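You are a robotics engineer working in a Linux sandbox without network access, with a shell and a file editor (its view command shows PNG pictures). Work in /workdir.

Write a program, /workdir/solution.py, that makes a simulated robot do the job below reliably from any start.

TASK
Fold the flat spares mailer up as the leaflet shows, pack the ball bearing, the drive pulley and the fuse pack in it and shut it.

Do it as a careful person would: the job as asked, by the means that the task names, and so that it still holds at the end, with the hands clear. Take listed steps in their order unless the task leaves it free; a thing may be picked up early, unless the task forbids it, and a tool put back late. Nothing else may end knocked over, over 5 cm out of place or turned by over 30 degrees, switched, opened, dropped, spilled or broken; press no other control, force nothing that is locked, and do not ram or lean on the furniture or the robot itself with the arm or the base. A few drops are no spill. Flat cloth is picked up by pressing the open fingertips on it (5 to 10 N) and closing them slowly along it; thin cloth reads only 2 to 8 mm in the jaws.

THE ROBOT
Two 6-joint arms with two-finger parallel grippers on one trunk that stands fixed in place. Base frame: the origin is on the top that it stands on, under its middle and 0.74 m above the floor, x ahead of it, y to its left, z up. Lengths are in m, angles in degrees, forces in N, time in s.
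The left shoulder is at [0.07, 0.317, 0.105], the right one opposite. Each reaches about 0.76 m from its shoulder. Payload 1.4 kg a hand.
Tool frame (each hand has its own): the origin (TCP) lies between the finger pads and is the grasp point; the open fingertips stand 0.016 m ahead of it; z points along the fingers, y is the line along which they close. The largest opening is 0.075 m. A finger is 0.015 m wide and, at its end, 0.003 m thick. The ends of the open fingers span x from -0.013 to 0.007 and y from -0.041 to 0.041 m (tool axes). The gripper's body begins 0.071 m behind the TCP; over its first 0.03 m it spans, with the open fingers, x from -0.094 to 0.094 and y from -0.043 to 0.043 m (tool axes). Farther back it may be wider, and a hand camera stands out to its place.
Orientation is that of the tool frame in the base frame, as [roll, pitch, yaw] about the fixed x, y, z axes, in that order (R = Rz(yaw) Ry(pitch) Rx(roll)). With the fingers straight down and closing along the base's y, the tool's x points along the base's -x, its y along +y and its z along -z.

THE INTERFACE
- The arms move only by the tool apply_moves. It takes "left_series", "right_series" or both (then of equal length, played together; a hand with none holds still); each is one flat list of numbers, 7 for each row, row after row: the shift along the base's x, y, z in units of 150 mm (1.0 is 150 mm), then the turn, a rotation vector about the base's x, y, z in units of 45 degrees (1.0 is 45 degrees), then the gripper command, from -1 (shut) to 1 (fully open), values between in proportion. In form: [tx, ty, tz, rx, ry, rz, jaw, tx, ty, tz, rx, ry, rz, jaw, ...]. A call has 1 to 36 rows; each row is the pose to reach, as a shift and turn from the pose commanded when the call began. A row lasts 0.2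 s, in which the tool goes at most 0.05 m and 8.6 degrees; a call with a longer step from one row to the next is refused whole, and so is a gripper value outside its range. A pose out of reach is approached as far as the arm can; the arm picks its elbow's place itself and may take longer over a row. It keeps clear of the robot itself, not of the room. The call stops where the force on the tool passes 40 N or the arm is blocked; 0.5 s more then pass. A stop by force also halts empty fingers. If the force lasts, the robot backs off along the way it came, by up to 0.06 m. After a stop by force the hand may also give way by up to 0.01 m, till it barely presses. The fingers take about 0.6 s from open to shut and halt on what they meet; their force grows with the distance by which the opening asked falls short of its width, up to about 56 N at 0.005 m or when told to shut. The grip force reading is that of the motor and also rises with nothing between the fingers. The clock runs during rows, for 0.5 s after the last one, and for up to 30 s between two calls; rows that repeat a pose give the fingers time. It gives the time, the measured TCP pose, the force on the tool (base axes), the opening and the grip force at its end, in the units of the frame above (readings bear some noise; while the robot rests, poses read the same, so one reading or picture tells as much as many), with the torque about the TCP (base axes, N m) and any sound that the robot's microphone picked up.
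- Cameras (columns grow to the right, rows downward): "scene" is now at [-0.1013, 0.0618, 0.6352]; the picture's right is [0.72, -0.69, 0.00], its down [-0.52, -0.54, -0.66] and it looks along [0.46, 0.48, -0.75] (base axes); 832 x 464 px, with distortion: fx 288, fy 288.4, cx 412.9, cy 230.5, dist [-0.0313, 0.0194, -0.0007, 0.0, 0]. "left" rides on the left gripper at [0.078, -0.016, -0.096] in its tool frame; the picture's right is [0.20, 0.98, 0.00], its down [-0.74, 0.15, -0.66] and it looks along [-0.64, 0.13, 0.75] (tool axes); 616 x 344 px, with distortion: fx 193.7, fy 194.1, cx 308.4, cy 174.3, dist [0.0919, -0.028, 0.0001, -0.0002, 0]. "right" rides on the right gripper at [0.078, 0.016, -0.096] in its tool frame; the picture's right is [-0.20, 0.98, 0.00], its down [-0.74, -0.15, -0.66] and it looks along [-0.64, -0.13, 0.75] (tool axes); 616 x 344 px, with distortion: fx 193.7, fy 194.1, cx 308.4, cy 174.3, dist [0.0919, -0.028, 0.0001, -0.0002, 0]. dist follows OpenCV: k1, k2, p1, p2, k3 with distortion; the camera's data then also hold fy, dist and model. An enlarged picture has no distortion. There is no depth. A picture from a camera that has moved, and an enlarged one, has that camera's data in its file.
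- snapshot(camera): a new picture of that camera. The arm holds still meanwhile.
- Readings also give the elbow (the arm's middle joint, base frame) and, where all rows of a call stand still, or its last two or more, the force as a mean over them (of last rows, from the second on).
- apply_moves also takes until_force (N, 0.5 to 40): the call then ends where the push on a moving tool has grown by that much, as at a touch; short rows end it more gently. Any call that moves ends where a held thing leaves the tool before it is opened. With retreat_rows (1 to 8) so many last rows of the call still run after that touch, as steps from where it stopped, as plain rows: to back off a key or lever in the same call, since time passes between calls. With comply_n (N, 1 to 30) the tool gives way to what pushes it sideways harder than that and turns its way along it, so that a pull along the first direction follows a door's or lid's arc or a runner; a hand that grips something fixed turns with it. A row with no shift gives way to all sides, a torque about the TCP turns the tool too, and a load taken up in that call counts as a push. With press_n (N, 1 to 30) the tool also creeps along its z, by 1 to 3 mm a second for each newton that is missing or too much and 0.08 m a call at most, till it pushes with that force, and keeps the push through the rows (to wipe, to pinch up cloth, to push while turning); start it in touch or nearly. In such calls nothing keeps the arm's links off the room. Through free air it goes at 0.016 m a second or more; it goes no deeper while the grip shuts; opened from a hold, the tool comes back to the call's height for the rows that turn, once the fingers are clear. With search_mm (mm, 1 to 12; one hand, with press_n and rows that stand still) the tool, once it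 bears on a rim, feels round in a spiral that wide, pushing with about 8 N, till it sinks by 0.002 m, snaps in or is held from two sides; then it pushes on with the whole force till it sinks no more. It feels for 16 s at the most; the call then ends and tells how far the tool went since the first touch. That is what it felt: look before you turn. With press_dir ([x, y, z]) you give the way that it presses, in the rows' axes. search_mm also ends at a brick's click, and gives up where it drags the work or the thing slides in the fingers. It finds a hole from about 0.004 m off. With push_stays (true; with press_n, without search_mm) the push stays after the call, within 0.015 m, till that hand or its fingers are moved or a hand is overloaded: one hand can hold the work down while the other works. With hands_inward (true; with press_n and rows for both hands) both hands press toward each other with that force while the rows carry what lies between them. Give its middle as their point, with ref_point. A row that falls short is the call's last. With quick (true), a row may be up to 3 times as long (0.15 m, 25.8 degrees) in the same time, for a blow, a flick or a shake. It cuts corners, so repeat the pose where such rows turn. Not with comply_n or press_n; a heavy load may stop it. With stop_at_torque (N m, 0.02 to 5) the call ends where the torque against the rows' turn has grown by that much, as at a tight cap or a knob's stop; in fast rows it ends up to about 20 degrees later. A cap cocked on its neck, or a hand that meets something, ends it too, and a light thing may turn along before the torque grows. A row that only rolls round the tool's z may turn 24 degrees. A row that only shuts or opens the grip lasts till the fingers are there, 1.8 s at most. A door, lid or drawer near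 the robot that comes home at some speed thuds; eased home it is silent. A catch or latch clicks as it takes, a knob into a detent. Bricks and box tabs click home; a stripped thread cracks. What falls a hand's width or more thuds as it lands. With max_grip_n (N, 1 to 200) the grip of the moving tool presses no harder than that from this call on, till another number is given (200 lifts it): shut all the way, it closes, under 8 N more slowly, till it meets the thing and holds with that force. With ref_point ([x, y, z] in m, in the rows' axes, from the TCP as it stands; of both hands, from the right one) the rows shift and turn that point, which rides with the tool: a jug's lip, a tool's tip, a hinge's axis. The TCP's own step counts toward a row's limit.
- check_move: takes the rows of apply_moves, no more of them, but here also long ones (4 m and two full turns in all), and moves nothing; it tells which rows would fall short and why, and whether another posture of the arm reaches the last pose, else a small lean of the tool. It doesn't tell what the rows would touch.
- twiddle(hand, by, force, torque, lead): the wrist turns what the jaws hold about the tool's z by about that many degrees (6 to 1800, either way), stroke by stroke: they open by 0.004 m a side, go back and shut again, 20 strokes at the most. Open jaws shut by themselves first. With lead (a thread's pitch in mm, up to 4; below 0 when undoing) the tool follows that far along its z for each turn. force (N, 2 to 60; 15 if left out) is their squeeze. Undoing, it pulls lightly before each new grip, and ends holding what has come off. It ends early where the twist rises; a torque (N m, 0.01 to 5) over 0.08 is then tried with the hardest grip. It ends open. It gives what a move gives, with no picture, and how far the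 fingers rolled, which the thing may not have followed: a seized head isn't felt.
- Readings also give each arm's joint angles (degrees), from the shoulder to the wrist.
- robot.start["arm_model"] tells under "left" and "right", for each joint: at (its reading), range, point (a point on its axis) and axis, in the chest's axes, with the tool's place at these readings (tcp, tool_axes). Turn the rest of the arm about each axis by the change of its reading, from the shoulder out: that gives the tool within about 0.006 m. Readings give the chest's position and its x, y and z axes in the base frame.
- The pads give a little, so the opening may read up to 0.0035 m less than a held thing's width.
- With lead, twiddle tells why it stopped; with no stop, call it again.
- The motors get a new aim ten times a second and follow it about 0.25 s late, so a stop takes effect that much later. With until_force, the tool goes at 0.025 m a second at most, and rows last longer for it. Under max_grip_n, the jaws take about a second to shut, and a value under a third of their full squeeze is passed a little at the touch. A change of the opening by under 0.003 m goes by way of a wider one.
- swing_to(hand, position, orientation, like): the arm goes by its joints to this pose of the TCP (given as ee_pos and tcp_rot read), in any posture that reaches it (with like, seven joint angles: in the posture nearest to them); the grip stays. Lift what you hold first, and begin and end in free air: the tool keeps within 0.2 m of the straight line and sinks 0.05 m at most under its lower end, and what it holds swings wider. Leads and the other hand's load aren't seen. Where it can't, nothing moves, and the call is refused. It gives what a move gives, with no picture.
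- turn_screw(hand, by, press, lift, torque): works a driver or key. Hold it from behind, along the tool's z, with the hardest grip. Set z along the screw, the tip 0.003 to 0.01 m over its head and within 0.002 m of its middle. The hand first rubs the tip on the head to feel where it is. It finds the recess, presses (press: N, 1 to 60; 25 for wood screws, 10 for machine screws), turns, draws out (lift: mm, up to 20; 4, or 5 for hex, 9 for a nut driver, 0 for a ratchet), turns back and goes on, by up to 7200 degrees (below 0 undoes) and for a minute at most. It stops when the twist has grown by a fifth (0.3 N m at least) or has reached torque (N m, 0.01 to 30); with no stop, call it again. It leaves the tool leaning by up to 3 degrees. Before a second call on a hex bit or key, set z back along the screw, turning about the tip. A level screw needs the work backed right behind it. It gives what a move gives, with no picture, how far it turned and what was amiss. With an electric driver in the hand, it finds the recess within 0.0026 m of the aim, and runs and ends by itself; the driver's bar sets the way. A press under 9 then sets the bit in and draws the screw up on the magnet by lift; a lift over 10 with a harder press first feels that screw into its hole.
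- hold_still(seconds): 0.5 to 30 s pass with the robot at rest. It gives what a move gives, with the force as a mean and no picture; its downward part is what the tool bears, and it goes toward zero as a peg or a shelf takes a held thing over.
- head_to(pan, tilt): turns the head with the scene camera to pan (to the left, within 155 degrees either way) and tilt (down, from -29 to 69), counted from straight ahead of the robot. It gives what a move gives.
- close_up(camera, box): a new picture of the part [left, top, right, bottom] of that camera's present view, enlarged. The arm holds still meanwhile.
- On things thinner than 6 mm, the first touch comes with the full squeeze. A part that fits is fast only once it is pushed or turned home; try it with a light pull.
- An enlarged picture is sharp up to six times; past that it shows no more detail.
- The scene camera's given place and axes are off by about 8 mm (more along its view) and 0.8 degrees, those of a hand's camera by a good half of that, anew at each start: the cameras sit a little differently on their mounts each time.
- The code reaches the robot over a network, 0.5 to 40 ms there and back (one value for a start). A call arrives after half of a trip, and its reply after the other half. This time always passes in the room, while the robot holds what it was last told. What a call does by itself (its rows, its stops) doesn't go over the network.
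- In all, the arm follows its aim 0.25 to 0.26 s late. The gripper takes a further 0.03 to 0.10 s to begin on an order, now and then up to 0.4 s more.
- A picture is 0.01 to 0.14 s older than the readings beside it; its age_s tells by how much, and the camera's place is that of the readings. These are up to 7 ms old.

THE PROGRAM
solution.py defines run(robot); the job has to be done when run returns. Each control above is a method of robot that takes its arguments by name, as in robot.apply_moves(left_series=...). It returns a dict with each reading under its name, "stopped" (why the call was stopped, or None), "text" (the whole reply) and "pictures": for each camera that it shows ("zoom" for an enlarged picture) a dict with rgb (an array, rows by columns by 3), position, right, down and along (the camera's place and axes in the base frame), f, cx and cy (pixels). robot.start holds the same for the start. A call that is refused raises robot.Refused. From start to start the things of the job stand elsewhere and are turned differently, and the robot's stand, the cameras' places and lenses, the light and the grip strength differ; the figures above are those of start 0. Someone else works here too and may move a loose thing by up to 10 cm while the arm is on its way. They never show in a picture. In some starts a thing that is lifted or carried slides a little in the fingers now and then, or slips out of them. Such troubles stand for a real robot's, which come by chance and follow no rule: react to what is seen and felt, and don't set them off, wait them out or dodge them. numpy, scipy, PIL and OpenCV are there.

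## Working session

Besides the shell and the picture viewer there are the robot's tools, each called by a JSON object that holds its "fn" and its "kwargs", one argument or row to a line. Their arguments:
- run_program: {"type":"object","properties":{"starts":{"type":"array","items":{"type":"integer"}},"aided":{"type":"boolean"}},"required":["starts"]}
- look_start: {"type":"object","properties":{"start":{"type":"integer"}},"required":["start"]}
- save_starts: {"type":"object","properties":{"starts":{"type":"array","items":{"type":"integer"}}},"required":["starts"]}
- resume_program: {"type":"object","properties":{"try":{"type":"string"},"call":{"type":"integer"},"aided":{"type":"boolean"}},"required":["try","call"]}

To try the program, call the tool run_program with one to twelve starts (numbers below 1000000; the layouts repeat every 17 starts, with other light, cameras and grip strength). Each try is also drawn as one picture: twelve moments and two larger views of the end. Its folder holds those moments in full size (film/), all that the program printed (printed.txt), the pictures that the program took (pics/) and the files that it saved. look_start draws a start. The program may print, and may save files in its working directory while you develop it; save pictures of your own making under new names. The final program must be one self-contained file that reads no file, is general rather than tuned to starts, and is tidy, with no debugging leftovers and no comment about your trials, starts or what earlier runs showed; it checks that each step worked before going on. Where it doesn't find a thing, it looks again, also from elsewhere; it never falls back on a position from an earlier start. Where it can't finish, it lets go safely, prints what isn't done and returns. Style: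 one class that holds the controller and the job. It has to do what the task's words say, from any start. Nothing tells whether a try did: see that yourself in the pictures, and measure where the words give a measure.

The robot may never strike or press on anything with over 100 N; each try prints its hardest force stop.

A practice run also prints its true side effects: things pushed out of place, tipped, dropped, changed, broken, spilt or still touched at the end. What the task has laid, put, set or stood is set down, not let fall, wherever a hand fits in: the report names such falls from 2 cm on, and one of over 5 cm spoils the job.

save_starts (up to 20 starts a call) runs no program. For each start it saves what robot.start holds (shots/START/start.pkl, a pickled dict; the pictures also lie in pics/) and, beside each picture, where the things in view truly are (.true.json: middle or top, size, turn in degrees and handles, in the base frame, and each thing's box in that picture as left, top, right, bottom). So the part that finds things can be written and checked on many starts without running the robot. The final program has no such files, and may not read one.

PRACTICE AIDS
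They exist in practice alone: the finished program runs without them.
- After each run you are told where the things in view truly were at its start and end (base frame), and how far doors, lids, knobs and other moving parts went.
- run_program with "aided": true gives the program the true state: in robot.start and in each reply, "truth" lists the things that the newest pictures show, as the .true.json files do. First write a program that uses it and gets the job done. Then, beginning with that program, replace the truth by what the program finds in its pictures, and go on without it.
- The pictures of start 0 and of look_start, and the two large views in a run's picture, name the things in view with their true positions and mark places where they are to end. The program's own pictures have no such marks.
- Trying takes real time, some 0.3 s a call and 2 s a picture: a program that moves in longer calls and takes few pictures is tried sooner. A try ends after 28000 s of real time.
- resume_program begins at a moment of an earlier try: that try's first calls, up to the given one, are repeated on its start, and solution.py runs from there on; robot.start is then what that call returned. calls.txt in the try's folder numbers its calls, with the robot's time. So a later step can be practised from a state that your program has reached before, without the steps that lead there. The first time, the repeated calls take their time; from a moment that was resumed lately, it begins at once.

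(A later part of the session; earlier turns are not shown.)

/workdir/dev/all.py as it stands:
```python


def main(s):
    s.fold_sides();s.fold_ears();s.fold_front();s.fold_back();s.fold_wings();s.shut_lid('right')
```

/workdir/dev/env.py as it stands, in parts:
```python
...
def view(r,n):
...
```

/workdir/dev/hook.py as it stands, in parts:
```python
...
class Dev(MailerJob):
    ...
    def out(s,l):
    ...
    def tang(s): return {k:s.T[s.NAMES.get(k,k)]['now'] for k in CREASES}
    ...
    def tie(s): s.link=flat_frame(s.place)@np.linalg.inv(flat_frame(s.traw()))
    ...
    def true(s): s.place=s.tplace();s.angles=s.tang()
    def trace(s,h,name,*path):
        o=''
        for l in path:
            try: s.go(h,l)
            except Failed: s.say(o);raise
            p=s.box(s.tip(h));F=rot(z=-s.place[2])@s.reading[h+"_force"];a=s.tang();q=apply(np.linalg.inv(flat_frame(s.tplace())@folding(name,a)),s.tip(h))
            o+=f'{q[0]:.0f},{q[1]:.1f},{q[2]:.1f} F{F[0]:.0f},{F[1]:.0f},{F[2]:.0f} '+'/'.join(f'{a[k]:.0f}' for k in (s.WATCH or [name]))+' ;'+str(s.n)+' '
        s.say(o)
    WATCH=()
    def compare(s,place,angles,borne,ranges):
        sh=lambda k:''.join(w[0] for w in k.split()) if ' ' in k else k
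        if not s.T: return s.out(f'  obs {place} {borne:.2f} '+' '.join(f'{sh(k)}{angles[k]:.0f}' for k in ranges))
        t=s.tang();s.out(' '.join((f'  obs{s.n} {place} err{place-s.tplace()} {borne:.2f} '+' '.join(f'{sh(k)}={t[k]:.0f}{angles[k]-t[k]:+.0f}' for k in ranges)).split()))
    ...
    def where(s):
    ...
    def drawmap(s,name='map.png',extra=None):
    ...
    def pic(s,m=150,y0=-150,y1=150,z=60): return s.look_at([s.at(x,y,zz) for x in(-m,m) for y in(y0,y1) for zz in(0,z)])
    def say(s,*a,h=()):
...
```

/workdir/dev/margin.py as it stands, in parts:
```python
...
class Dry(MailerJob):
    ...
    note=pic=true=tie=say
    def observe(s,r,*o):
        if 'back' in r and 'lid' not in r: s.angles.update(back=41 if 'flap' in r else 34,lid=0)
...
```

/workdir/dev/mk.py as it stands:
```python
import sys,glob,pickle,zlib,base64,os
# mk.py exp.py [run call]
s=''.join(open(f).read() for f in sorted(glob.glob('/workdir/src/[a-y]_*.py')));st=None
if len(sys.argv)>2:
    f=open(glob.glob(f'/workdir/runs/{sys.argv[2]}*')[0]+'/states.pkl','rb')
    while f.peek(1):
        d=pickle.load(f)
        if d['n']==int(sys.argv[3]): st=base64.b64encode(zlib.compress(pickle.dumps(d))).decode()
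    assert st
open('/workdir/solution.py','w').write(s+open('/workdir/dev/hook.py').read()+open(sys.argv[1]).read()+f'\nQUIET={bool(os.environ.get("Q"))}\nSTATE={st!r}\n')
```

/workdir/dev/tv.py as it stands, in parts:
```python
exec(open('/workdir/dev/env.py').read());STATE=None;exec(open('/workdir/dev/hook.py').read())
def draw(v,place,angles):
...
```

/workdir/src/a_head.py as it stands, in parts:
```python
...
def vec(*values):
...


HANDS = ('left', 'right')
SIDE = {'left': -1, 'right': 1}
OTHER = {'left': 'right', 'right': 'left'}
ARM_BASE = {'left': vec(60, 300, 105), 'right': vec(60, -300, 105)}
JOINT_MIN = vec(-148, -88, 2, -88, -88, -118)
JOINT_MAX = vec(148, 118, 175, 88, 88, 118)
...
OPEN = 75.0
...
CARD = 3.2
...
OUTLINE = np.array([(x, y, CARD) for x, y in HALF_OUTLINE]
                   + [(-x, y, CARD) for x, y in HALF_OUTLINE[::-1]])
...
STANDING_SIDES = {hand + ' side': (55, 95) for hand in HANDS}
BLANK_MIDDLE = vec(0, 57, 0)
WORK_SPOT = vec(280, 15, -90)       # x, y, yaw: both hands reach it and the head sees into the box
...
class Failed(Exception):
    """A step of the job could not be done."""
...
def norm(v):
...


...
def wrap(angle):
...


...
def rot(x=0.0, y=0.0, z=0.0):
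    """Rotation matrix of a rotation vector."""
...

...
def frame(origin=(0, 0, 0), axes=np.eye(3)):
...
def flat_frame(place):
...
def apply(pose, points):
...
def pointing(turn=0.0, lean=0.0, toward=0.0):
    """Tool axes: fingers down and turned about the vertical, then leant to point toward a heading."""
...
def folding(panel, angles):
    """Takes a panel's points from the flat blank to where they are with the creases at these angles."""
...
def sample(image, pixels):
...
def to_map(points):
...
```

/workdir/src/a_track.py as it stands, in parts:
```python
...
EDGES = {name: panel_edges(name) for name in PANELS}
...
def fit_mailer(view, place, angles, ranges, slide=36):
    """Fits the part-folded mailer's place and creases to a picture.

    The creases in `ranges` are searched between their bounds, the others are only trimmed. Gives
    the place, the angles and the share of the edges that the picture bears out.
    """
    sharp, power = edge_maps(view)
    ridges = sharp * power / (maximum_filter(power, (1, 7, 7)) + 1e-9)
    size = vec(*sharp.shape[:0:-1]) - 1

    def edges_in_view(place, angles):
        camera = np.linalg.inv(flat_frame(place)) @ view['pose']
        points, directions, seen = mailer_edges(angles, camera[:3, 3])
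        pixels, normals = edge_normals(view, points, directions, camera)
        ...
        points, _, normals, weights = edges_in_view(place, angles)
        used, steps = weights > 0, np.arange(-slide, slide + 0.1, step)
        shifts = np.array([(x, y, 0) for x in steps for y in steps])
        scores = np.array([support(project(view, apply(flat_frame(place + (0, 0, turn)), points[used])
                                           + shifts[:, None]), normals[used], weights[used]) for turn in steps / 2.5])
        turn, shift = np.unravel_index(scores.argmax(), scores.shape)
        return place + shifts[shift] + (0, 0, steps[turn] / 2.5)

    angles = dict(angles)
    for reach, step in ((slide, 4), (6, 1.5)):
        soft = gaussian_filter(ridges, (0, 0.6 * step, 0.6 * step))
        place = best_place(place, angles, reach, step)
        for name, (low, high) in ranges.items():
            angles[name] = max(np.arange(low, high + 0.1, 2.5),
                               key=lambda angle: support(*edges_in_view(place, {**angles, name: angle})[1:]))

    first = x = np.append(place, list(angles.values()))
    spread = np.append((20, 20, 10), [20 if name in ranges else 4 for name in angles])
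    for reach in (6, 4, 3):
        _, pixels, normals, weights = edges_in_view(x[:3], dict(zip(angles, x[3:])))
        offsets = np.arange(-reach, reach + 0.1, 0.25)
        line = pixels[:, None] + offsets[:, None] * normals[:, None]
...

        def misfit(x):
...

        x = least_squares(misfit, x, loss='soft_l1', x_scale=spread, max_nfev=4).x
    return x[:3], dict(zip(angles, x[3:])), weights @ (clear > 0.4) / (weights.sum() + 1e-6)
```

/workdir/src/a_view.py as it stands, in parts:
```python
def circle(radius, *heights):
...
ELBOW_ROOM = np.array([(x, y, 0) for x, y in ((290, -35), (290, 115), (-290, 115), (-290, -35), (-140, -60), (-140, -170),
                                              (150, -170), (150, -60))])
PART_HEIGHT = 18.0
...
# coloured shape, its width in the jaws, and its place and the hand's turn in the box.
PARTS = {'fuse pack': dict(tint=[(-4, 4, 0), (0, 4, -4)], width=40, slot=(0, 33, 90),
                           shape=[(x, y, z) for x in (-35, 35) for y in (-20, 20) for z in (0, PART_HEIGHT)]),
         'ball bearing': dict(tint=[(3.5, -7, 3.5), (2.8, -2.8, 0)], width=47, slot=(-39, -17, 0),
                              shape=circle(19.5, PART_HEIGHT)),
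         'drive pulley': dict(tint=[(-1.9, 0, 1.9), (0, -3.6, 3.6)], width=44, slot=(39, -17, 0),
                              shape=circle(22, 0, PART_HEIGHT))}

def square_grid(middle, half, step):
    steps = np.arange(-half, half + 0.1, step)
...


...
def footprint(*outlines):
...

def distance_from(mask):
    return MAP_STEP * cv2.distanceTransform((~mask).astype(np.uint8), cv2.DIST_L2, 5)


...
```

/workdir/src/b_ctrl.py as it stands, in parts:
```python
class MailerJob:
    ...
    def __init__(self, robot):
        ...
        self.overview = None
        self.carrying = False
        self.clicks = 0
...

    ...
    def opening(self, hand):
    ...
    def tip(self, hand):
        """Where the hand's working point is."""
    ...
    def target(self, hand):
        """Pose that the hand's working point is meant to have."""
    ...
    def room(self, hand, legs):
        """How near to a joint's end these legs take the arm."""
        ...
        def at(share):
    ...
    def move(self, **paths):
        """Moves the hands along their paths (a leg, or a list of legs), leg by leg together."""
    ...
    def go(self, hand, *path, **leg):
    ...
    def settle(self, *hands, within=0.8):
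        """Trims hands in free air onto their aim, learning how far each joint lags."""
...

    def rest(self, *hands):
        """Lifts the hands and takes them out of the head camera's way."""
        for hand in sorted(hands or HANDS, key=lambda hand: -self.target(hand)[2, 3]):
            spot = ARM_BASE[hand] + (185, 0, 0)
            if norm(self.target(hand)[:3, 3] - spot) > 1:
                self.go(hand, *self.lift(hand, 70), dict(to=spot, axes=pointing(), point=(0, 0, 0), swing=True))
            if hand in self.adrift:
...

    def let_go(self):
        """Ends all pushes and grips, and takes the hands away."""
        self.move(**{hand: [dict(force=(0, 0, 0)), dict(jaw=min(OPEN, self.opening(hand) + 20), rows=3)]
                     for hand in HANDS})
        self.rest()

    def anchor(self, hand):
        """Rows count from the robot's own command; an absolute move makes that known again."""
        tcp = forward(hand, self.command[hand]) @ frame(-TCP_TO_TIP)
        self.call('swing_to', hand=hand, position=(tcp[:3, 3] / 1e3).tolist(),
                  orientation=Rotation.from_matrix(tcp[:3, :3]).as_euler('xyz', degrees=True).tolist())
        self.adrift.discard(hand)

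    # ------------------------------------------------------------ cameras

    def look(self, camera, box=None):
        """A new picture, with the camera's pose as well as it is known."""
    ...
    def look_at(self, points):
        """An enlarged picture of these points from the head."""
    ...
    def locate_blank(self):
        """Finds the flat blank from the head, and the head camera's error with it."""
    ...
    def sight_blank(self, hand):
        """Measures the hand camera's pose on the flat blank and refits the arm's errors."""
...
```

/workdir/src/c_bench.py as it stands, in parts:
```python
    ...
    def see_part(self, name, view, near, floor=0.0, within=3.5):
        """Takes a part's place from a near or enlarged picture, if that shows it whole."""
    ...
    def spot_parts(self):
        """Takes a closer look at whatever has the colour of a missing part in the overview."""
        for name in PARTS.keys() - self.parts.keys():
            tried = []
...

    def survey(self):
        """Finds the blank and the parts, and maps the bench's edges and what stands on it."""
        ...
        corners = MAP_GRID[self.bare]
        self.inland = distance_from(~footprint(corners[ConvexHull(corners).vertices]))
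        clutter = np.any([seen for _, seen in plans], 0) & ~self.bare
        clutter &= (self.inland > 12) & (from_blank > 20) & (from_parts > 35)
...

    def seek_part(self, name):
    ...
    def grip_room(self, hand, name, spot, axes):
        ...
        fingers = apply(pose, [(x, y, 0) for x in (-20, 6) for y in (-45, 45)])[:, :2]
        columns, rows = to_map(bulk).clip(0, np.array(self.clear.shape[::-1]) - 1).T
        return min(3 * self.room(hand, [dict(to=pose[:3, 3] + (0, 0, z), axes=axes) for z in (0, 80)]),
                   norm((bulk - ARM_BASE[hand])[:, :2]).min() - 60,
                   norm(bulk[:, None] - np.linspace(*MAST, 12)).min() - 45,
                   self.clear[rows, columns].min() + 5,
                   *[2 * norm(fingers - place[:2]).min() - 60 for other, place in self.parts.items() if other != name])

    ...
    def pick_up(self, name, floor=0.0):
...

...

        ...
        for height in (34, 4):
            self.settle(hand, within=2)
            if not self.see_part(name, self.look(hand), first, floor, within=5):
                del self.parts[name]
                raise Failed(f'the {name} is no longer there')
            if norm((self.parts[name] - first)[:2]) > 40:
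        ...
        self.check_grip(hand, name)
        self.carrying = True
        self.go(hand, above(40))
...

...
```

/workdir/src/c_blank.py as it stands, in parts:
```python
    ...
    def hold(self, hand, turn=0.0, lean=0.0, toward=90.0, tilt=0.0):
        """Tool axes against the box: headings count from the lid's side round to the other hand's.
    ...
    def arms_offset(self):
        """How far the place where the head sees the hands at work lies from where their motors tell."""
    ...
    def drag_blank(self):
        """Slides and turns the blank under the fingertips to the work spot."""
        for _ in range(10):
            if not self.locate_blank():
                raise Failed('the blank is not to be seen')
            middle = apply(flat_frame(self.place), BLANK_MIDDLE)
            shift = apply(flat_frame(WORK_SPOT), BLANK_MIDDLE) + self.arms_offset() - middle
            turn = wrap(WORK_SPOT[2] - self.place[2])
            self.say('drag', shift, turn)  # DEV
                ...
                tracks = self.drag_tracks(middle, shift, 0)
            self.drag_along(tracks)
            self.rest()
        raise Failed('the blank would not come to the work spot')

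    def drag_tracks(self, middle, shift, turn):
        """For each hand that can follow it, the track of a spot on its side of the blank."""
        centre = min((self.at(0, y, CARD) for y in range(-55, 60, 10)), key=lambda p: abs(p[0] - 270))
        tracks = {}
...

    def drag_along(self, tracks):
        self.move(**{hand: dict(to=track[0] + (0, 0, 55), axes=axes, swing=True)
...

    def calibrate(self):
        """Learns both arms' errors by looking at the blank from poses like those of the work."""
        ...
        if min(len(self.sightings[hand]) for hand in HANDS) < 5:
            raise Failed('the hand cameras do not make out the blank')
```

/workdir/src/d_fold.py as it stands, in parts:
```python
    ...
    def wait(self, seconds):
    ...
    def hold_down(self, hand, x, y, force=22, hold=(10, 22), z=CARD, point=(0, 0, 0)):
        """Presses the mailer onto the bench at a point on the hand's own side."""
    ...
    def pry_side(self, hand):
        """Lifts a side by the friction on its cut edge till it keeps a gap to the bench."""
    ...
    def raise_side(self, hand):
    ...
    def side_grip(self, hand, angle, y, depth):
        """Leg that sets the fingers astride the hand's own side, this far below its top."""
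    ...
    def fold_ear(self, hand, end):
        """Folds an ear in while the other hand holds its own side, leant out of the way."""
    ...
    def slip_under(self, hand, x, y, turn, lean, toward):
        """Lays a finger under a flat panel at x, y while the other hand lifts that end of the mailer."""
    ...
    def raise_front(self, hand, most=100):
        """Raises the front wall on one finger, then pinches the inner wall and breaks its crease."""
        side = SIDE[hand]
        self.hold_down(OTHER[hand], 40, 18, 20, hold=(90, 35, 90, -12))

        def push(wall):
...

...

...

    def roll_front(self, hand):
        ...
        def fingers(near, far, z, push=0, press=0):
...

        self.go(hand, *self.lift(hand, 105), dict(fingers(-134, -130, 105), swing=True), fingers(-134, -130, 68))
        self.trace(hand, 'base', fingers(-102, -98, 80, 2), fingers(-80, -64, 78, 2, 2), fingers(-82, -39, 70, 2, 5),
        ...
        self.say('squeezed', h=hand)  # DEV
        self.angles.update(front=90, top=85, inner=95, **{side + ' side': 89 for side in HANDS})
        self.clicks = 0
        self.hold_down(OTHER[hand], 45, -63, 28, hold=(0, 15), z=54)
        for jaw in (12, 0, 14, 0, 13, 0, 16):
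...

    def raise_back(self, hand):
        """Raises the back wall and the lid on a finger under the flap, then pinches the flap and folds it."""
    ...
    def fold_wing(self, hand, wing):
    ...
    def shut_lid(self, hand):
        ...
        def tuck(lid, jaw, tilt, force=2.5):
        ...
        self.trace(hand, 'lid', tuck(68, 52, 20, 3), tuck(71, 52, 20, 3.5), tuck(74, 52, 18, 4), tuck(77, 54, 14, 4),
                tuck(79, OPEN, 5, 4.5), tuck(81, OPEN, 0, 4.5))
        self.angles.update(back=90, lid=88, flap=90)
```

View /workdir/view/a.png

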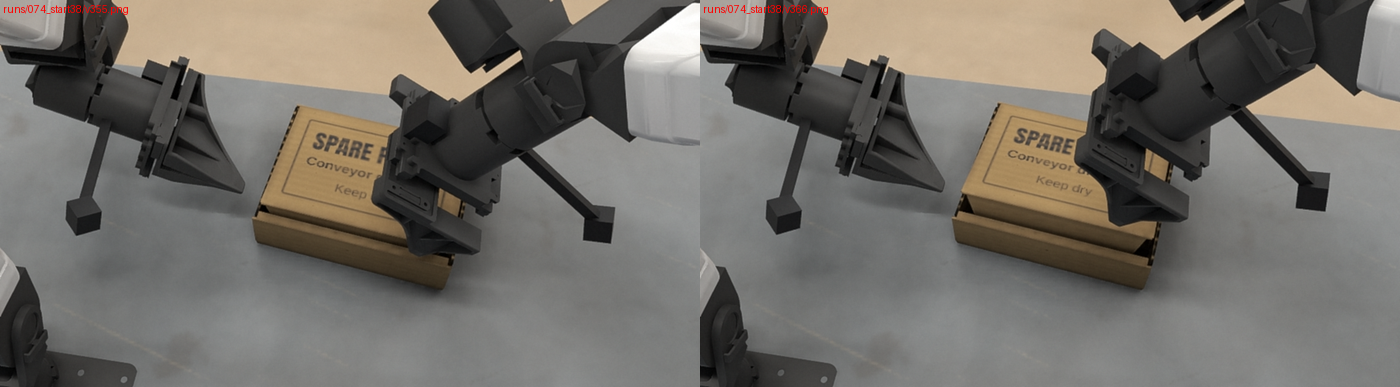

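```bash
cd /workdir
python3 - <<'E'
p='/workdir/src/a_track.py';s=open(p).read()
s=s.replace("""    the place, the angles and the share of the edges that the picture bears out.
""","""    the weight of the evidence, the share of the edges that the picture bears out, the place and the angles.
""")
s=s.replace("    angles = dict(angles)\n","    angles = {**angles, **{name: np.clip(angles[name], *bounds) for name, bounds in ranges.items()}}\n")
s=s.replace("[20 if name in ranges else 4 for name in angles]","[4 + np.ptp(ranges.get(name, 0)) / 5 for name in angles]")
s=s.replace("    return x[:3], dict(zip(angles, x[3:])), weights @ (clear > 0.4) / (weights.sum() + 1e-6)",
"""    evidence = weights @ (clear * np.exp(-offsets[peaks] ** 2 / 8) - 0.45)
    return evidence, weights @ (clear > 0.4) / (weights.sum() + 1e-6), x[:3], dict(zip(angles, x[3:]))""")
open(p,'w').write(s)
E
cat > dev/t.py <<'E'
exec(open('/workdir/dev/env.py').read())
O=[dict(back=(80,91),lid=(70,96),flap=(84,96)),dict(back=(35,80),lid=(45,85),flap=(80,85)),dict(back=(30,80),lid=(0,45),flap=(80,85))]
for r,n,t in(('074',366,'86/83'),('073',365,'49/71'),('063',347,'88/95'),('069',261,'34/-1')):
    v,j=view(r,n);pl=j.place if r!='073' else vec(300,-30,-90);o=t
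    for R in O:
        e,b,p,a=fit_mailer(v,pl,{**j.angles,'back':88,'lid':88},R,32);o+=f' | {e:.0f} {b:.2f} '+'/'.join(f'{a[k]:.0f}' for k in R)
    print(o)
O=[dict(front=(88,90),top=(84,86),inner=(94,96)),dict(front=(30,80),top=(0,60),inner=(40,110))]
for r,n in(('068',200),('068',179)):
    v,j=view(r,n);o=str(n)
    for R in O:
        e,b,p,a=fit_mailer(v,j.place,{**j.angles,'front':90,'top':85,'inner':95},R,32);o+=f' | {e:.0f} {b:.2f} '+'/'.join(f'{a[k]:.0f}' for k in R)
    print(o)
E
python3 dev/t.py
```

```text
86/83 | 157 0.97 90/78/91 | 137 0.91 59/74/95 | 104 0.86 69/56/80
49/71 | 148 0.96 72/94/81 | 191 1.00 49/44/77 | 190 1.00 49/44/77
88/95 | 128 0.96 91/89/84 | 94 0.94 61/77/80 | 77 0.85 71/46/85
34/-1 | 78 0.75 91/72/84 | 113 0.90 49/81/82 | 88 0.88 80/45/82
200 | 185 0.95 89/97/94 | 157 0.96 58/61/97
179 | 92 0.84 84/84/94 | 165 1.00 30/5/92
```

```bash
cd /workdir && cat > src/f_job.py <<'E'

    # ------------------------------------------------------------ the job

    def observe(self, *options):
        """Finds the mailer anew. Each option bounds some creases; the one best borne out gives their angles."""
        options = options or ({},)
        extremes = [{**self.angles, **{name: bounds[end] for name, bounds in ranges.items()}}
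                    for ranges in options for end in (0, 1)]
        points = np.vstack([apply(flat_frame(self.place) @ folding(name, angles), EDGES[name][0])
                            for name in PANELS for angles in extremes])
        for slide, margin in ((32, vec(12, 0, 0)), (112, vec(100, 100, 0))):
            view = self.look_at(np.vstack([points - margin, points + margin]))
            fits = [(*fit_mailer(view, self.place, self.angles, ranges, slide), ranges) for ranges in options]
            [self.compare(*fit) for fit in fits]  # DEV
            _, borne, place, angles, ranges = max(fits, key=lambda fit: fit[0])
            if borne > 0.88:
                break
        if borne < 0.7:
            raise Failed('the mailer is not to be made out')
        self.place = place
        self.angles.update({name: angles[name] for name in ranges})

    def recentre(self):
        """Slides the mailer back to the work spot if it has strayed."""
        goal = self.spot + self.arms_offset()
        if norm((goal - self.place) / (16, 28, 8)) < 1:
            return
        self.say('recentre', goal - self.place)  # DEV
        standing = [hand for hand in HANDS if self.angles[hand + ' side'] > 60]
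        if not standing:
            return self.drag_blank()
        hand = max(standing, key=lambda hand: self.room(hand, [self.side_grip(hand, 88, -10, -25)]))
        self.go(hand, dict(self.side_grip(hand, 88, -10, -25), jaw=36, point=(0, 0, 0), swing=True),
                self.side_grip(hand, 88, -10, 20), dict(jaw=0, rows=5))
        self.place = goal
        self.go(hand, dict(self.side_grip(hand, 88, -10, 20), speed=40), dict(rows=2), dict(jaw=25, rows=3),
                self.side_grip(hand, 88, -10, -25))
        self.rest()
        self.observe()

    def attempt(self, step, *arguments):
        """Runs a step and takes the hands away. Tells whether it ran through."""
        try:
            step(*arguments)
            self.rest()
            return True
        except (Failed, self.robot.Refused) as trouble:
            print(f'A step was cut short: {trouble}')
            self.say('TROUBLE', step.__name__, str(trouble)[:160])  # DEV
            self.let_go()
            return False

    def insist(self, step, least, *options):
        """Repeats a step till the picture shows the creases folded as far as `least` asks."""
        for tries_left in range(3, -1, -1):
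            wanting = [name for name, angle in least.items() if self.angles[name] < angle]
            if not wanting:
                return
            if not tries_left:
                raise Failed(f'the {wanting[0]} does not stay folded')
            if tries_left < 3: self.again(wanting)  # DEV
            self.recentre()
            self.attempt(step)
            self.observe(*options)

    def clear_spot(self):
        """Chooses the work spot, and parks the parts that lie on it or on the blank's way there."""
        def merit(spot):
            pose = flat_frame(spot)
            tray = footprint(apply(pose, EDGES['base'][0]))
            cramped = (self.clear[footprint(apply(pose, OUTLINE), apply(pose, ELBOW_ROOM))] < 10).sum()
            return min(self.inland[tray].min(), 15) - cramped / 40 - abs(spot - WORK_SPOT).sum() / 4

        self.spot = max((WORK_SPOT + (0, y, 0) for y in range(-30, 46, 15)), key=merit)
        first, last = (apply(flat_frame(place), BLANK_MIDDLE) for place in (self.place, self.spot))
        turn = wrap(self.spot[2] - self.place[2])
        poses = [frame(first + min(1, share) * (last - first), rot(z=self.place[2] + max(0, share - 1) * turn))
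                 for share in np.linspace(0, 2, 41)]
        from_work = distance_from(footprint(*[apply(pose, OUTLINE - BLANK_MIDDLE) for pose in poses],
                                            apply(flat_frame(self.spot), ELBOW_ROOM)))
        self.say('spot', self.spot);self.drawmap('map.png', from_work == 0)  # DEV
        for name in sorted(self.parts, key=lambda name: norm((self.parts[name] - self.spot)[:2]), reverse=True):
            for _ in range(4):
                if name not in self.parts:
                    self.seek_part(name)
                if on_map(from_work, self.parts[name]) > 34 or self.attempt(self.park, name, from_work):
                    break

    def fold_sides(self):
        pried = {hand for hand in HANDS if self.attempt(self.pry_side, hand)}

        def step():
            if hand not in pried:
                self.pry_side(hand)
            pried.discard(hand)
            self.raise_side(hand)

        self.observe({hand + ' side': (0, 15) for hand in HANDS})
        for hand in HANDS:
            self.insist(step, {hand + ' side': 80},
                        {hand + ' side': (0, 95), hand + ' front ear': (-50, 5), hand + ' back ear': (-50, 5)})

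    def fold_ears(self):
        for hand in HANDS[::-1]:
            for end in ('back', 'front'):
                name = f'{hand} {end} ear'
                self.insist(lambda: self.fold_ear(hand, end), {name: 87}, {**STANDING_SIDES, name: (-50, 110)})

    def fold_front(self):
        def lift():
            self.slip_under('right', 64, -144, 165, 52, 90)
            self.raise_front('right')

        self.WATCH = ('front', 'top', 'inner', 'right front ear', 'right side')  # DEV
        self.insist(lift, dict(front=28, inner=40), dict(front=(0, 70), inner=(0, 75)))
        self.clicks = 0
        for hand in ('right', 'left', 'right'):
            if hand == 'left': self.again('latch')  # DEV
            self.recentre()
            self.attempt(self.roll_front, hand)
            self.observe(dict(front=(88, 90), top=(84, 86), inner=(94, 96)),
                         dict(front=(30, 75), top=(0, 60), inner=(40, 110)))
            if self.angles['front'] < 82:
                self.clicks = 0
            elif self.clicks > 1:
                break
        if self.angles['front'] < 82:
            raise Failed("the front wall's tabs do not take")
        self.angles.update(front=89.5, top=84, inner=95.5,
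                           **{f'{hand} {name}': 89.5 for hand in HANDS for name in ('side', 'front ear')})

    def fold_back(self):
        def step():
            self.slip_under('right', 55, 270, -15, 56, 75)
            self.raise_back('right')

        self.WATCH = ('back', 'lid', 'flap')  # DEV
        self.insist(step, dict(back=25, flap=60), dict(back=(0, 60), flap=(0, 90)))

    def fold_wings(self):
        for wing in HANDS:
            name = wing + ' wing'
            self.insist(lambda: self.fold_wing(wing, wing), {name: 58}, {'back': (20, 55), name: (0, 85)})
        for wing in HANDS:
            name = wing + ' wing'
            self.insist(lambda: self.fold_wing(OTHER[wing], wing), {name: 80}, {'back': (20, 55), name: (50, 100)})

    def packed(self, name):
        """Whether the head sees a part in the tray, clear of where the wings and the flap go."""
        view = self.look_at(apply(flat_frame(self.place), circle(120, 20)))
        if not self.see_part(name, view, self.place, CARD, within=7):
            return False
        x, y, _ = apply(np.linalg.inv(flat_frame(self.place)), self.parts[name] * (1, 1, 0))
        return abs(x) < 60 and -31 < y < 44

    def pack(self):
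        for name in PARTS:
            for tries_left in range(5, -1, -1):
                if not tries_left:
                    raise Failed(f'the {name} would not go into the mailer')
                if name not in self.parts:
                    self.seek_part(name)
                self.recentre()
                self.attempt(self.put_in, name)
                self.observe()
                if self.packed(name):
                    break

    def shut(self):
        options = (dict(back=(80, 91), lid=(70, 96), flap=(84, 96)), dict(back=(35, 80), lid=(40, 85), flap=(80, 85)),
                   dict(back=(28, 60), lid=(0, 20), flap=(80, 85)))
        self.WATCH = ('back', 'lid', 'flap', 'left side')  # DEV
        for tries in range(3):
            if tries: self.again('shut')  # DEV
            if self.angles['back'] + self.angles['lid'] < 160:
                self.recentre()
                self.attempt(self.shut_lid, 'right')
                self.observe(*options)
            if self.angles['back'] + self.angles['lid'] >= 160 and self.attempt(self.press_lid, 'right'):
                self.observe(*options)
                if self.angles['back'] + self.angles['lid'] > 172:
                    return
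        raise Failed('the lid does not stay shut')
E
python3 - <<'E'
import re
p='/workdir/src/a_view.py';s=open(p).read()
a=s.index("PARTS = {");b=s.index("def square_grid")
s=s[:a]+"""PARTS = {'ball bearing': dict(tint=[(3.5, -7, 3.5), (2.8, -2.8, 0)], width=47, slot=(-39, -19, 0),
                              shape=circle(19.5, PART_HEIGHT)),
         'drive pulley': dict(tint=[(-1.9, 0, 1.9), (0, -3.6, 3.6)], width=44, slot=(39, -17, 0),
                              shape=circle(22, 0, PART_HEIGHT)),
         'fuse pack': dict(tint=[(-4, 4, 0), (0, 4, -4)], width=40, slot=(0, 31, 90),
                           shape=np.vstack([circle(4, 2, PART_HEIGHT - 2) + (x, y, 0) for x in (-31, 31) for y in (-16, 16)]))}


"""+s[b:]
s=s.replace("def distance_from(mask):",'''def on_map(values, points):
    return sample(values, to_map(np.atleast_2d(points))).min()


def distance_from(mask):''')
open(p,'w').write(s)
p='/workdir/src/c_bench.py';s=open(p).read()
s=s.replace("        self.inland = distance_from(~footprint(corners[ConvexHull(corners).vertices]))\n","        bench = footprint(corners[ConvexHull(corners).vertices])\n        self.inland = distance_from(~bench) - distance_from(bench)\n")
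s=s.replace("        columns, rows = to_map(bulk).clip(0, np.array(self.clear.shape[::-1]) - 1).T\n","").replace("self.clear[rows, columns].min() + 5","on_map(self.clear, bulk) + 5")
s=s.replace("for name in PARTS.keys() - self.parts.keys():","for name in [name for name in PARTS if name not in self.parts]:")
s=s.replace("""            self.settle(hand, within=2)
            if not self.see_part(name, self.look(hand), first, floor, within=5):""","""            self.settle(hand, within=2)
            if not self.angles['front'] and height > 4:
                self.sight_blank(hand)
            if not self.see_part(name, self.look(hand), first, floor, within=5):""")
open(p,'w').write(s)
p='/workdir/src/c_blank.py';s=open(p).read()
s=s.replace("flat_frame(WORK_SPOT)","flat_frame(self.spot)").replace("WORK_SPOT[2]","self.spot[2]")
a=s.index("        centre = min((self.at(0, y");b=s.index("    def drag_along")
s=s[:a]+'''        def tracks_round(centre):
            tracks = {}
            for hand in HANDS:
                spot = centre + rot(z=-turn / 2) @ vec(0, -100 * SIDE[hand], 0)
                track = [middle + share * shift + rot(z=share * turn) @ (spot - middle)
                         for share in np.linspace(0, 1, 7)]
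                axes = pointing(20 * SIDE[hand], 15, 75 * SIDE[hand])
                reach = norm((track - ARM_BASE[hand])[:, :2])
                if (self.room(hand, [dict(to=p, axes=axes) for p in track]) > 8 and 140 < reach.min()
                        and reach.max() < 480 and on_map(self.inland, track) > 12):
                    tracks[hand] = track, axes
            return tracks

        centres = sorted((self.at(0, y, CARD) for y in range(-55, 60, 10)), key=lambda p: abs(p[0] - 270))
        tracks = max(map(tracks_round, centres), key=len)
        if not tracks and not turn:
            raise Failed('the blank is out of reach')
        return tracks

'''+s[b:]
s=s.replace("            self.drag_along(tracks)\n            self.rest()\n","            self.attempt(self.drag_along, tracks)\n").replace("for _ in range(10):\n            if not self.locate","for _ in range(12):\n            if not self.locate")
s=s.replace("""            raise Failed('the hand cameras do not make out the blank')
""","""            raise Failed('the hand cameras do not make out the blank')
        self.rest()
""")
open(p,'w').write(s)
p='/workdir/src/d_fold.py';s=open(p).read()
s=s.replace("        self.go(hand, *self.lift(hand, 105), dict(fingers(-134","        self.hold_down(OTHER[hand], 40, 18, 20, hold=(90, 35, 90, -12))\n        self.go(hand, *self.lift(hand, 105), dict(fingers(-134")
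s=s.replace("        self.angles.update(front=90, top=85, inner=95, **{side + ' side': 89 for side in HANDS})\n        self.clicks = 0\n","        self.angles.update(front=90, top=85, inner=95)\n")
s=s.replace("""                tuck(79, OPEN, 5, 4.5), tuck(81, OPEN, 0, 4.5))
        self.angles.update(back=90, lid=88, flap=90)
""","""                tuck(79, OPEN, 5, 4.5), tuck(82, OPEN, 0, 4.5), tuck(87, OPEN, 0, 4.5))
        self.wait(8)
        self.say('low', h=hand)  # DEV
        self.go(hand, *self.lift(hand, 125))
        self.angles.update(back=88, lid=88, flap=90)

    def press_lid(self, hand):
        \"\"\"Presses the lid level with the front wall, a fingertip on each.\"\"\"
        self.go(hand, dict(to=self.at(0, -54, 95), axes=self.hold(hand, 90, 20, 90, -3), jaw=21, point=(0, 0, 0), swing=True),
                dict(to=self.at(0, -54, 66)))
        self.settle(hand, within=1.5)
        self.trace(hand, 'base', dict(to=self.at(0, -54, 52), speed=15), dict(force=(0, 0, -6)))
        self.wait(8)
        self.say('pressed', h=hand)  # DEV
        self.go(hand, *self.lift(hand, 110))
""")
open(p,'w').write(s)
p='/workdir/src/b_ctrl.py';s=open(p).read()
a=s.index("    def let_go");b=s.index("    def anchor")
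s=s[:a]+'''    def let_go(self):
        """Ends all pushes and grips, draws the fingers back and takes the hands away."""
        for hand in HANDS:
            if self.carrying == hand and 25 < self.opening(hand) < 60:
                self.go(hand, to=vec(*self.tip(hand)[:2], 7), speed=30)
        self.carrying = None
        self.move(**{hand: [dict(force=(0, 0, 0)), dict(jaw=min(OPEN, self.opening(hand) + 20), rows=3)]
                     for hand in HANDS})
        for hand in HANDS:
            pose = self.target(hand)
            back = dict(to=apply(pose, (0, 0, -55)), axes=pose[:3, :3], point=self.point[hand])
            if not self.resting(hand) and self.room(hand, [back]) > 0:
                self.go(hand, back)
        self.rest()

'''+s[b:]
s=s.replace('''    def rest(self, *hands):''','''    def resting(self, hand):
        return norm(self.target(hand)[:3, 3] - REST_SPOT[hand]) < 1

    def rest(self, *hands):''')
s=s.replace("""            spot = ARM_BASE[hand] + (185, 0, 0)
            if norm(self.target(hand)[:3, 3] - spot) > 1:
                self.go(hand, *self.lift(hand, 70), dict(to=spot, axes""","""            if not self.resting(hand):
                self.go(hand, *self.lift(hand, 70), dict(to=REST_SPOT[hand], axes""")
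s=s.replace("self.carrying = False","self.carrying = None")
open(p,'w').write(s)
p='/workdir/src/c_bench.py';s=open(p).read()
s=s.replace("self.carrying = False","self.carrying = None").replace("self.carrying = True","self.carrying = hand")
open(p,'w').write(s)
p='/workdir/src/a_head.py';s=open(p).read()
s=s.replace("JOINT_MIN =","REST_SPOT = {hand: base + (185, 0, 0) for hand, base in ARM_BASE.items()}\nJOINT_MIN =",1)
open(p,'w').write(s)
p='/workdir/dev/hook.py';s=open(p).read()
s=s.replace("def compare(s,place,angles,borne,ranges):","def again(s,w):\n        s.say('AGAIN',w);print('again',s.n,w)\n        if ONCE: raise Failed('once')\n    def compare(s,ev,borne,place,angles,ranges):").replace("{borne:.2f}","{ev:.0f} {borne:.2f}")
open(p,'w').write(s)
for f in('margin','dry'):
    p=f'/workdir/dev/{f}.py';s=open(p).read()
    a=s.index("    def observe(s,r");b=s.index("    def trace(s")
    s=s[:a]+"""    def observe(s,r={},*o):
        s.clicks=2
        if 'back' in r and 'lid' not in r: s.angles.update(back=41 if 'flap' in r else 34,lid=0)
    def recentre(s): pass
    def attempt(s,f,*a): f(*a);s.rest();return True
"""+s[b:]
    open(p,'w').write(s)
E
sed -i "s/s.shut_lid('right')/s.shut()/" dev/all.py
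for p in 280,15,-90 280,-15,-90 280,45,-90 275,60,-90 265,70,-90 265,70,-97 270,70,-83; do python3 dev/margin.py dev/all.py $p 2>&1 | tail -1; done
```

```text
280,15,-90 t=639 _ears.foldear:l6(j6) _ears.foldear:r6(j-6) front.slipund:r7(j3)
280,-15,-90 t=639 _ears.foldear:l6(j6) _ears.foldear:r6(j-6) front.slipund:r4(j3) front.raisefr:r8(j3)
280,45,-90 t=641 _ears.foldear:l3(j6) _ears.foldear:r6(j-6)
275,60,-90 t=641 _ears.foldear:l3(j6) _ears.foldear:r8(j-6)
265,70,-90 t=642 _ears.foldear:l3(j6) wings.foldwin:r5(j4)
265,70,-97 t=642 _ears.foldear:l-7(j6) _back.raiseba:r8(j-4) wings.foldwin:r-5(j4) shut.rest:l7(j4)
270,70,-83 t=644 _ears.foldear:l6(j6) _ears.foldear:r6(j-6)
```

```bash
cd /workdir && sed -i 's/WORK_SPOT + (0, y, 0) for y in range(-30, 46, 15)/WORK_SPOT + (-y \/ 6, y, y \/ 9) for y in range(-30, 61, 15)/' src/f_job.py && cat > dev/full.py <<'E'


ONCE=False
def main(s):
    s.survey();s.clear_spot();s.say('cleared');s.drag_blank();s.say('dragged');s.calibrate();s.locate_blank()
    if s.T: s.tie()
    s.say('calibrated')
    for f in (s.fold_sides,s.fold_ears,s.fold_front,s.fold_back,s.fold_wings,s.pack,s.shut): f();s.say('OK',f.__name__)
    s.where();print('DONE')
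E
cat > dev/x.py <<'E'


def main(s):
    s.spot=WORK_SPOT;s.carrying=None;s.recentre=lambda:0
    s.keep=lambda:0;s.state=lambda:{}
    s.shut();s.wait(20);s.pic();s.say(s.tang()['lid'],s.tang()['back'],s.tang()['flap'])
    print('DONE')
E
Q=1 python3 dev/mk.py dev/x.py 072 333; nproc
```

```text
2
```

{"fn": "resume_program", "kwargs": {
  "try": "072_start38",
  "call": 333,
  "aided": true
}}

```text
start 38: the program ran to its end; ended at 1003 s after 39 calls; force stops 0; side effects: none; picture: runs/075_start38/film.png
truly, at the start (base frame, m): flat spares mailer middle [0.258, 0.089, 0.002], turned -12.0 degrees; ball bearing middle [0.223, 0.487, 0.009], turned 112.0 degrees; flat spares mailer inside top [0.258, 0.09, 0.003], turned -12.0 degrees; drive pulley middle [0.384, -0.153, 0.009], turned -179.0 degrees; fuse pack middle [0.193, 0.609, 0.009], turned 1.0 degrees; flat spares mailer right lid wing middle [0.398, 0.248, 0.002], turned to 0.0 degrees (shut 90.0, open 0.0); flat spares mailer lid flap middle [0.312, 0.348, 0.002], turned to 0.0 degrees (shut 90.0, open 0.0); flat spares mailer lid middle [0.295, 0.266, 0.002], turned to -0.0 degrees (shut 90.0, open 0.0); flat spares mailer right back ear middle [0.39, 0.156, 0.002], turned to 0.0 degrees (shut 90.0, open 0.0); flat spares mailer back wall middle [0.277, 0.18, 0.002], turned to -0.0 degrees (shut 90.0, open 0.0); flat spares mailer left lid wing middle [0.193, 0.29, 0.002], turned to 0.0 degrees (shut 90.0, open 0.0); flat spares mailer right side middle [0.371, 0.065, 0.002], turned to 0.0 degrees (shut 90.0, open 0.0); flat spares mailer left back ear middle [0.164, 0.203, 0.002], turned to 0.0 degrees (shut 90.0, open 0.0); flat spares mailer right front ear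 middle [0.352, -0.028, 0.002], turned to -0.0 degrees (shut 90.0, open 0.0); flat spares mailer inner wall middle [0.228, -0.056, 0.002], turned to 0.0 degrees (shut 90.0, open 0.0); flat spares mailer left side middle [0.145, 0.112, 0.002], turned to 0.0 degrees (shut 90.0, open 0.0)
truly, at the end (base frame, m): flat spares mailer middle [0.289, 0.017, 0.002], turned -98.0 degrees; ball bearing middle [0.283, 0.058, 0.012], turned 45.0 degrees; flat spares mailer inside top [0.291, 0.017, 0.003], turned -98.0 degrees; drive pulley middle [0.267, -0.02, 0.012], turned 158.0 degrees; fuse pack middle [0.326, 0.011, 0.012], turned -98.0 degrees; flat spares mailer left side middle [0.302, 0.107, 0.026], turned to 90.9 degrees (shut 90.0, open 0.0); flat spares mailer left lid wing middle [0.306, 0.103, 0.031], turned to 88.0 degrees (shut 90.0, open 0.0); flat spares mailer left front ear middle [0.233, 0.088, 0.025], turned to 89.6 degrees (shut 90.0, open 0.0); flat spares mailer right side middle [0.277, -0.074, 0.026], turned to 89.4 degrees (shut 90.0, open 0.0); flat spares mailer right lid wing middle [0.282, -0.07, 0.031], turned to 87.7 degrees (shut 90.0, open 0.0); flat spares mailer left back ear middle [0.364, 0.072, 0.025], turned to 89.5 degrees (shut 90.0, open 0.0); flat spares mailer wall top middle [0.224, 0.026, 0.05], turned to 83.5 degrees (shut 90.0, open 0.0); flat spares mailer right back ear middle [0.346, -0.056, 0.026], turned to 89.4 degrees (shut 90.0, open 0.0); flat spares mailer lid flap middle [0.232, 0.025, 0.028], turned to 86.3 degrees (shut 90.0, open 0.0); flat spares mailer lid middle [0.297, 0.016, 0.049], turned to 93.4 degrees (shut 90.0, open 0.0); flat spares mailer inner wall middle [0.228, 0.026, 0.027], turned to 95.6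 degrees (shut 90.0, open 0.0)
truly, parts that move: flat spares mailer right lid wing turns from 90 (shut) to 0 (open) degrees: 0 at the start, 0 to 87.8 on the way, 87.7 at the end; flat spares mailer lid flap turns from 90 (shut) to 0 (open) degrees: 0 at the start, 0 to 115.5 on the way, 86.3 at the end; flat spares mailer lid turns from 90 (shut) to 0 (open) degrees: -0 at the start, -1 to 93.4 on the way, 93.4 at the end; flat spares mailer right back ear turns from 90 (shut) to 0 (open) degrees: 0 at the start, 0 to 92 on the way, 89.4 at the end; flat spares mailer back wall turns from 90 (shut) to 0 (open) degrees: -0 at the start, -0 to 87 on the way, 87 at the end; flat spares mailer left lid wing turns from 90 (shut) to 0 (open) degrees: 0 at the start, 0 to 88.9 on the way, 88 at the end; flat spares mailer right side turns from 90 (shut) to 0 (open) degrees: 0 at the start, 0 to 89.4 on the way, 89.4 at the end; flat spares mailer left back ear turns from 90 (shut) to 0 (open) degrees: 0 at the start, 0 to 92.1 on the way, 89.5 at the end
DONE
```

```bash
cd /workdir && tail -n +2 runs/075*/say.txt | cut -c1-400; Q=1 python3 dev/mk.py dev/full.py
```

```text
[355] 50,212.2,18.5 F-1,3,6 91/58/115/91 ;349 50,214.6,14.5 F-2,4,4 91/66/114/91 ;350 51,219.1,7.4 F3,-3,-2 91/79/102/91 ;351 51,219.4,6.3 F3,-4,-0 91/81/97/91 ;352 52,216.8,4.0 F3,-4,-0 91/82/96/91 ;353 52,216.7,-1.8 F2,-4,-0 91/85/94/91 ;354 52,216.6,-4.8 F2,2,5 91/90/91/91 ;355 | 290,17,2,-98,0 bw=91 llw=88 l=90 lf=91
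[356] low r:[52.6 -51.4 53.3] F[2 2 5] o75 | 289,17,2,-98,0 l=91 lf=90
obs360 [273.4 23.7 -96.9] err[ 2.7 0.3 -0.1] 173 0.98 back=86+5 lid=89-16 flap=90+5
obs360 [273.4 23.7 -96.9] err[ 2.7 0.3 -0.1] 119 0.85 back=86-24 lid=89+2 flap=90-3
obs360 [273.4 23.5 -96.9] err[ 2.7 0.1 -0.1] 71 0.70 back=86-35 lid=89-70 flap=90-10
[366] -1,-49.7,57.0 F1,-0,3 86/91/88/91 ;365 -2,-49.4,53.5 F-2,-0,10 87/93/86/91 ;366 | 289,17,2,-98,0 bw=87 lbe=89 l=93 lf=86 rbe=89
[367] pressed r:[-1.2 -51.8 53.3] F[0 1 10] o21 | 289,17,2,-98,0
obs370 [273.4 23.4 -96.9] err[ 2.7 0. -0.1] 197 1.00 back=87+5 lid=93-5 flap=86+8
obs370 [273.4 23.2 -96.9] err[ 2.7 -0.2 -0.1] 136 0.91 back=87-21 lid=93-21 flap=86-7
obs370 [273.5 23.2 -97. ] err[ 2.8 -0.1 -0.1] 76 0.71 back=87-58 lid=93-73 flap=86-1
[372] 93.4 86.6 86.3 | 289,17,2,-98,0
[372] end t= 1003.4 | 289,17,2,-98,0
```

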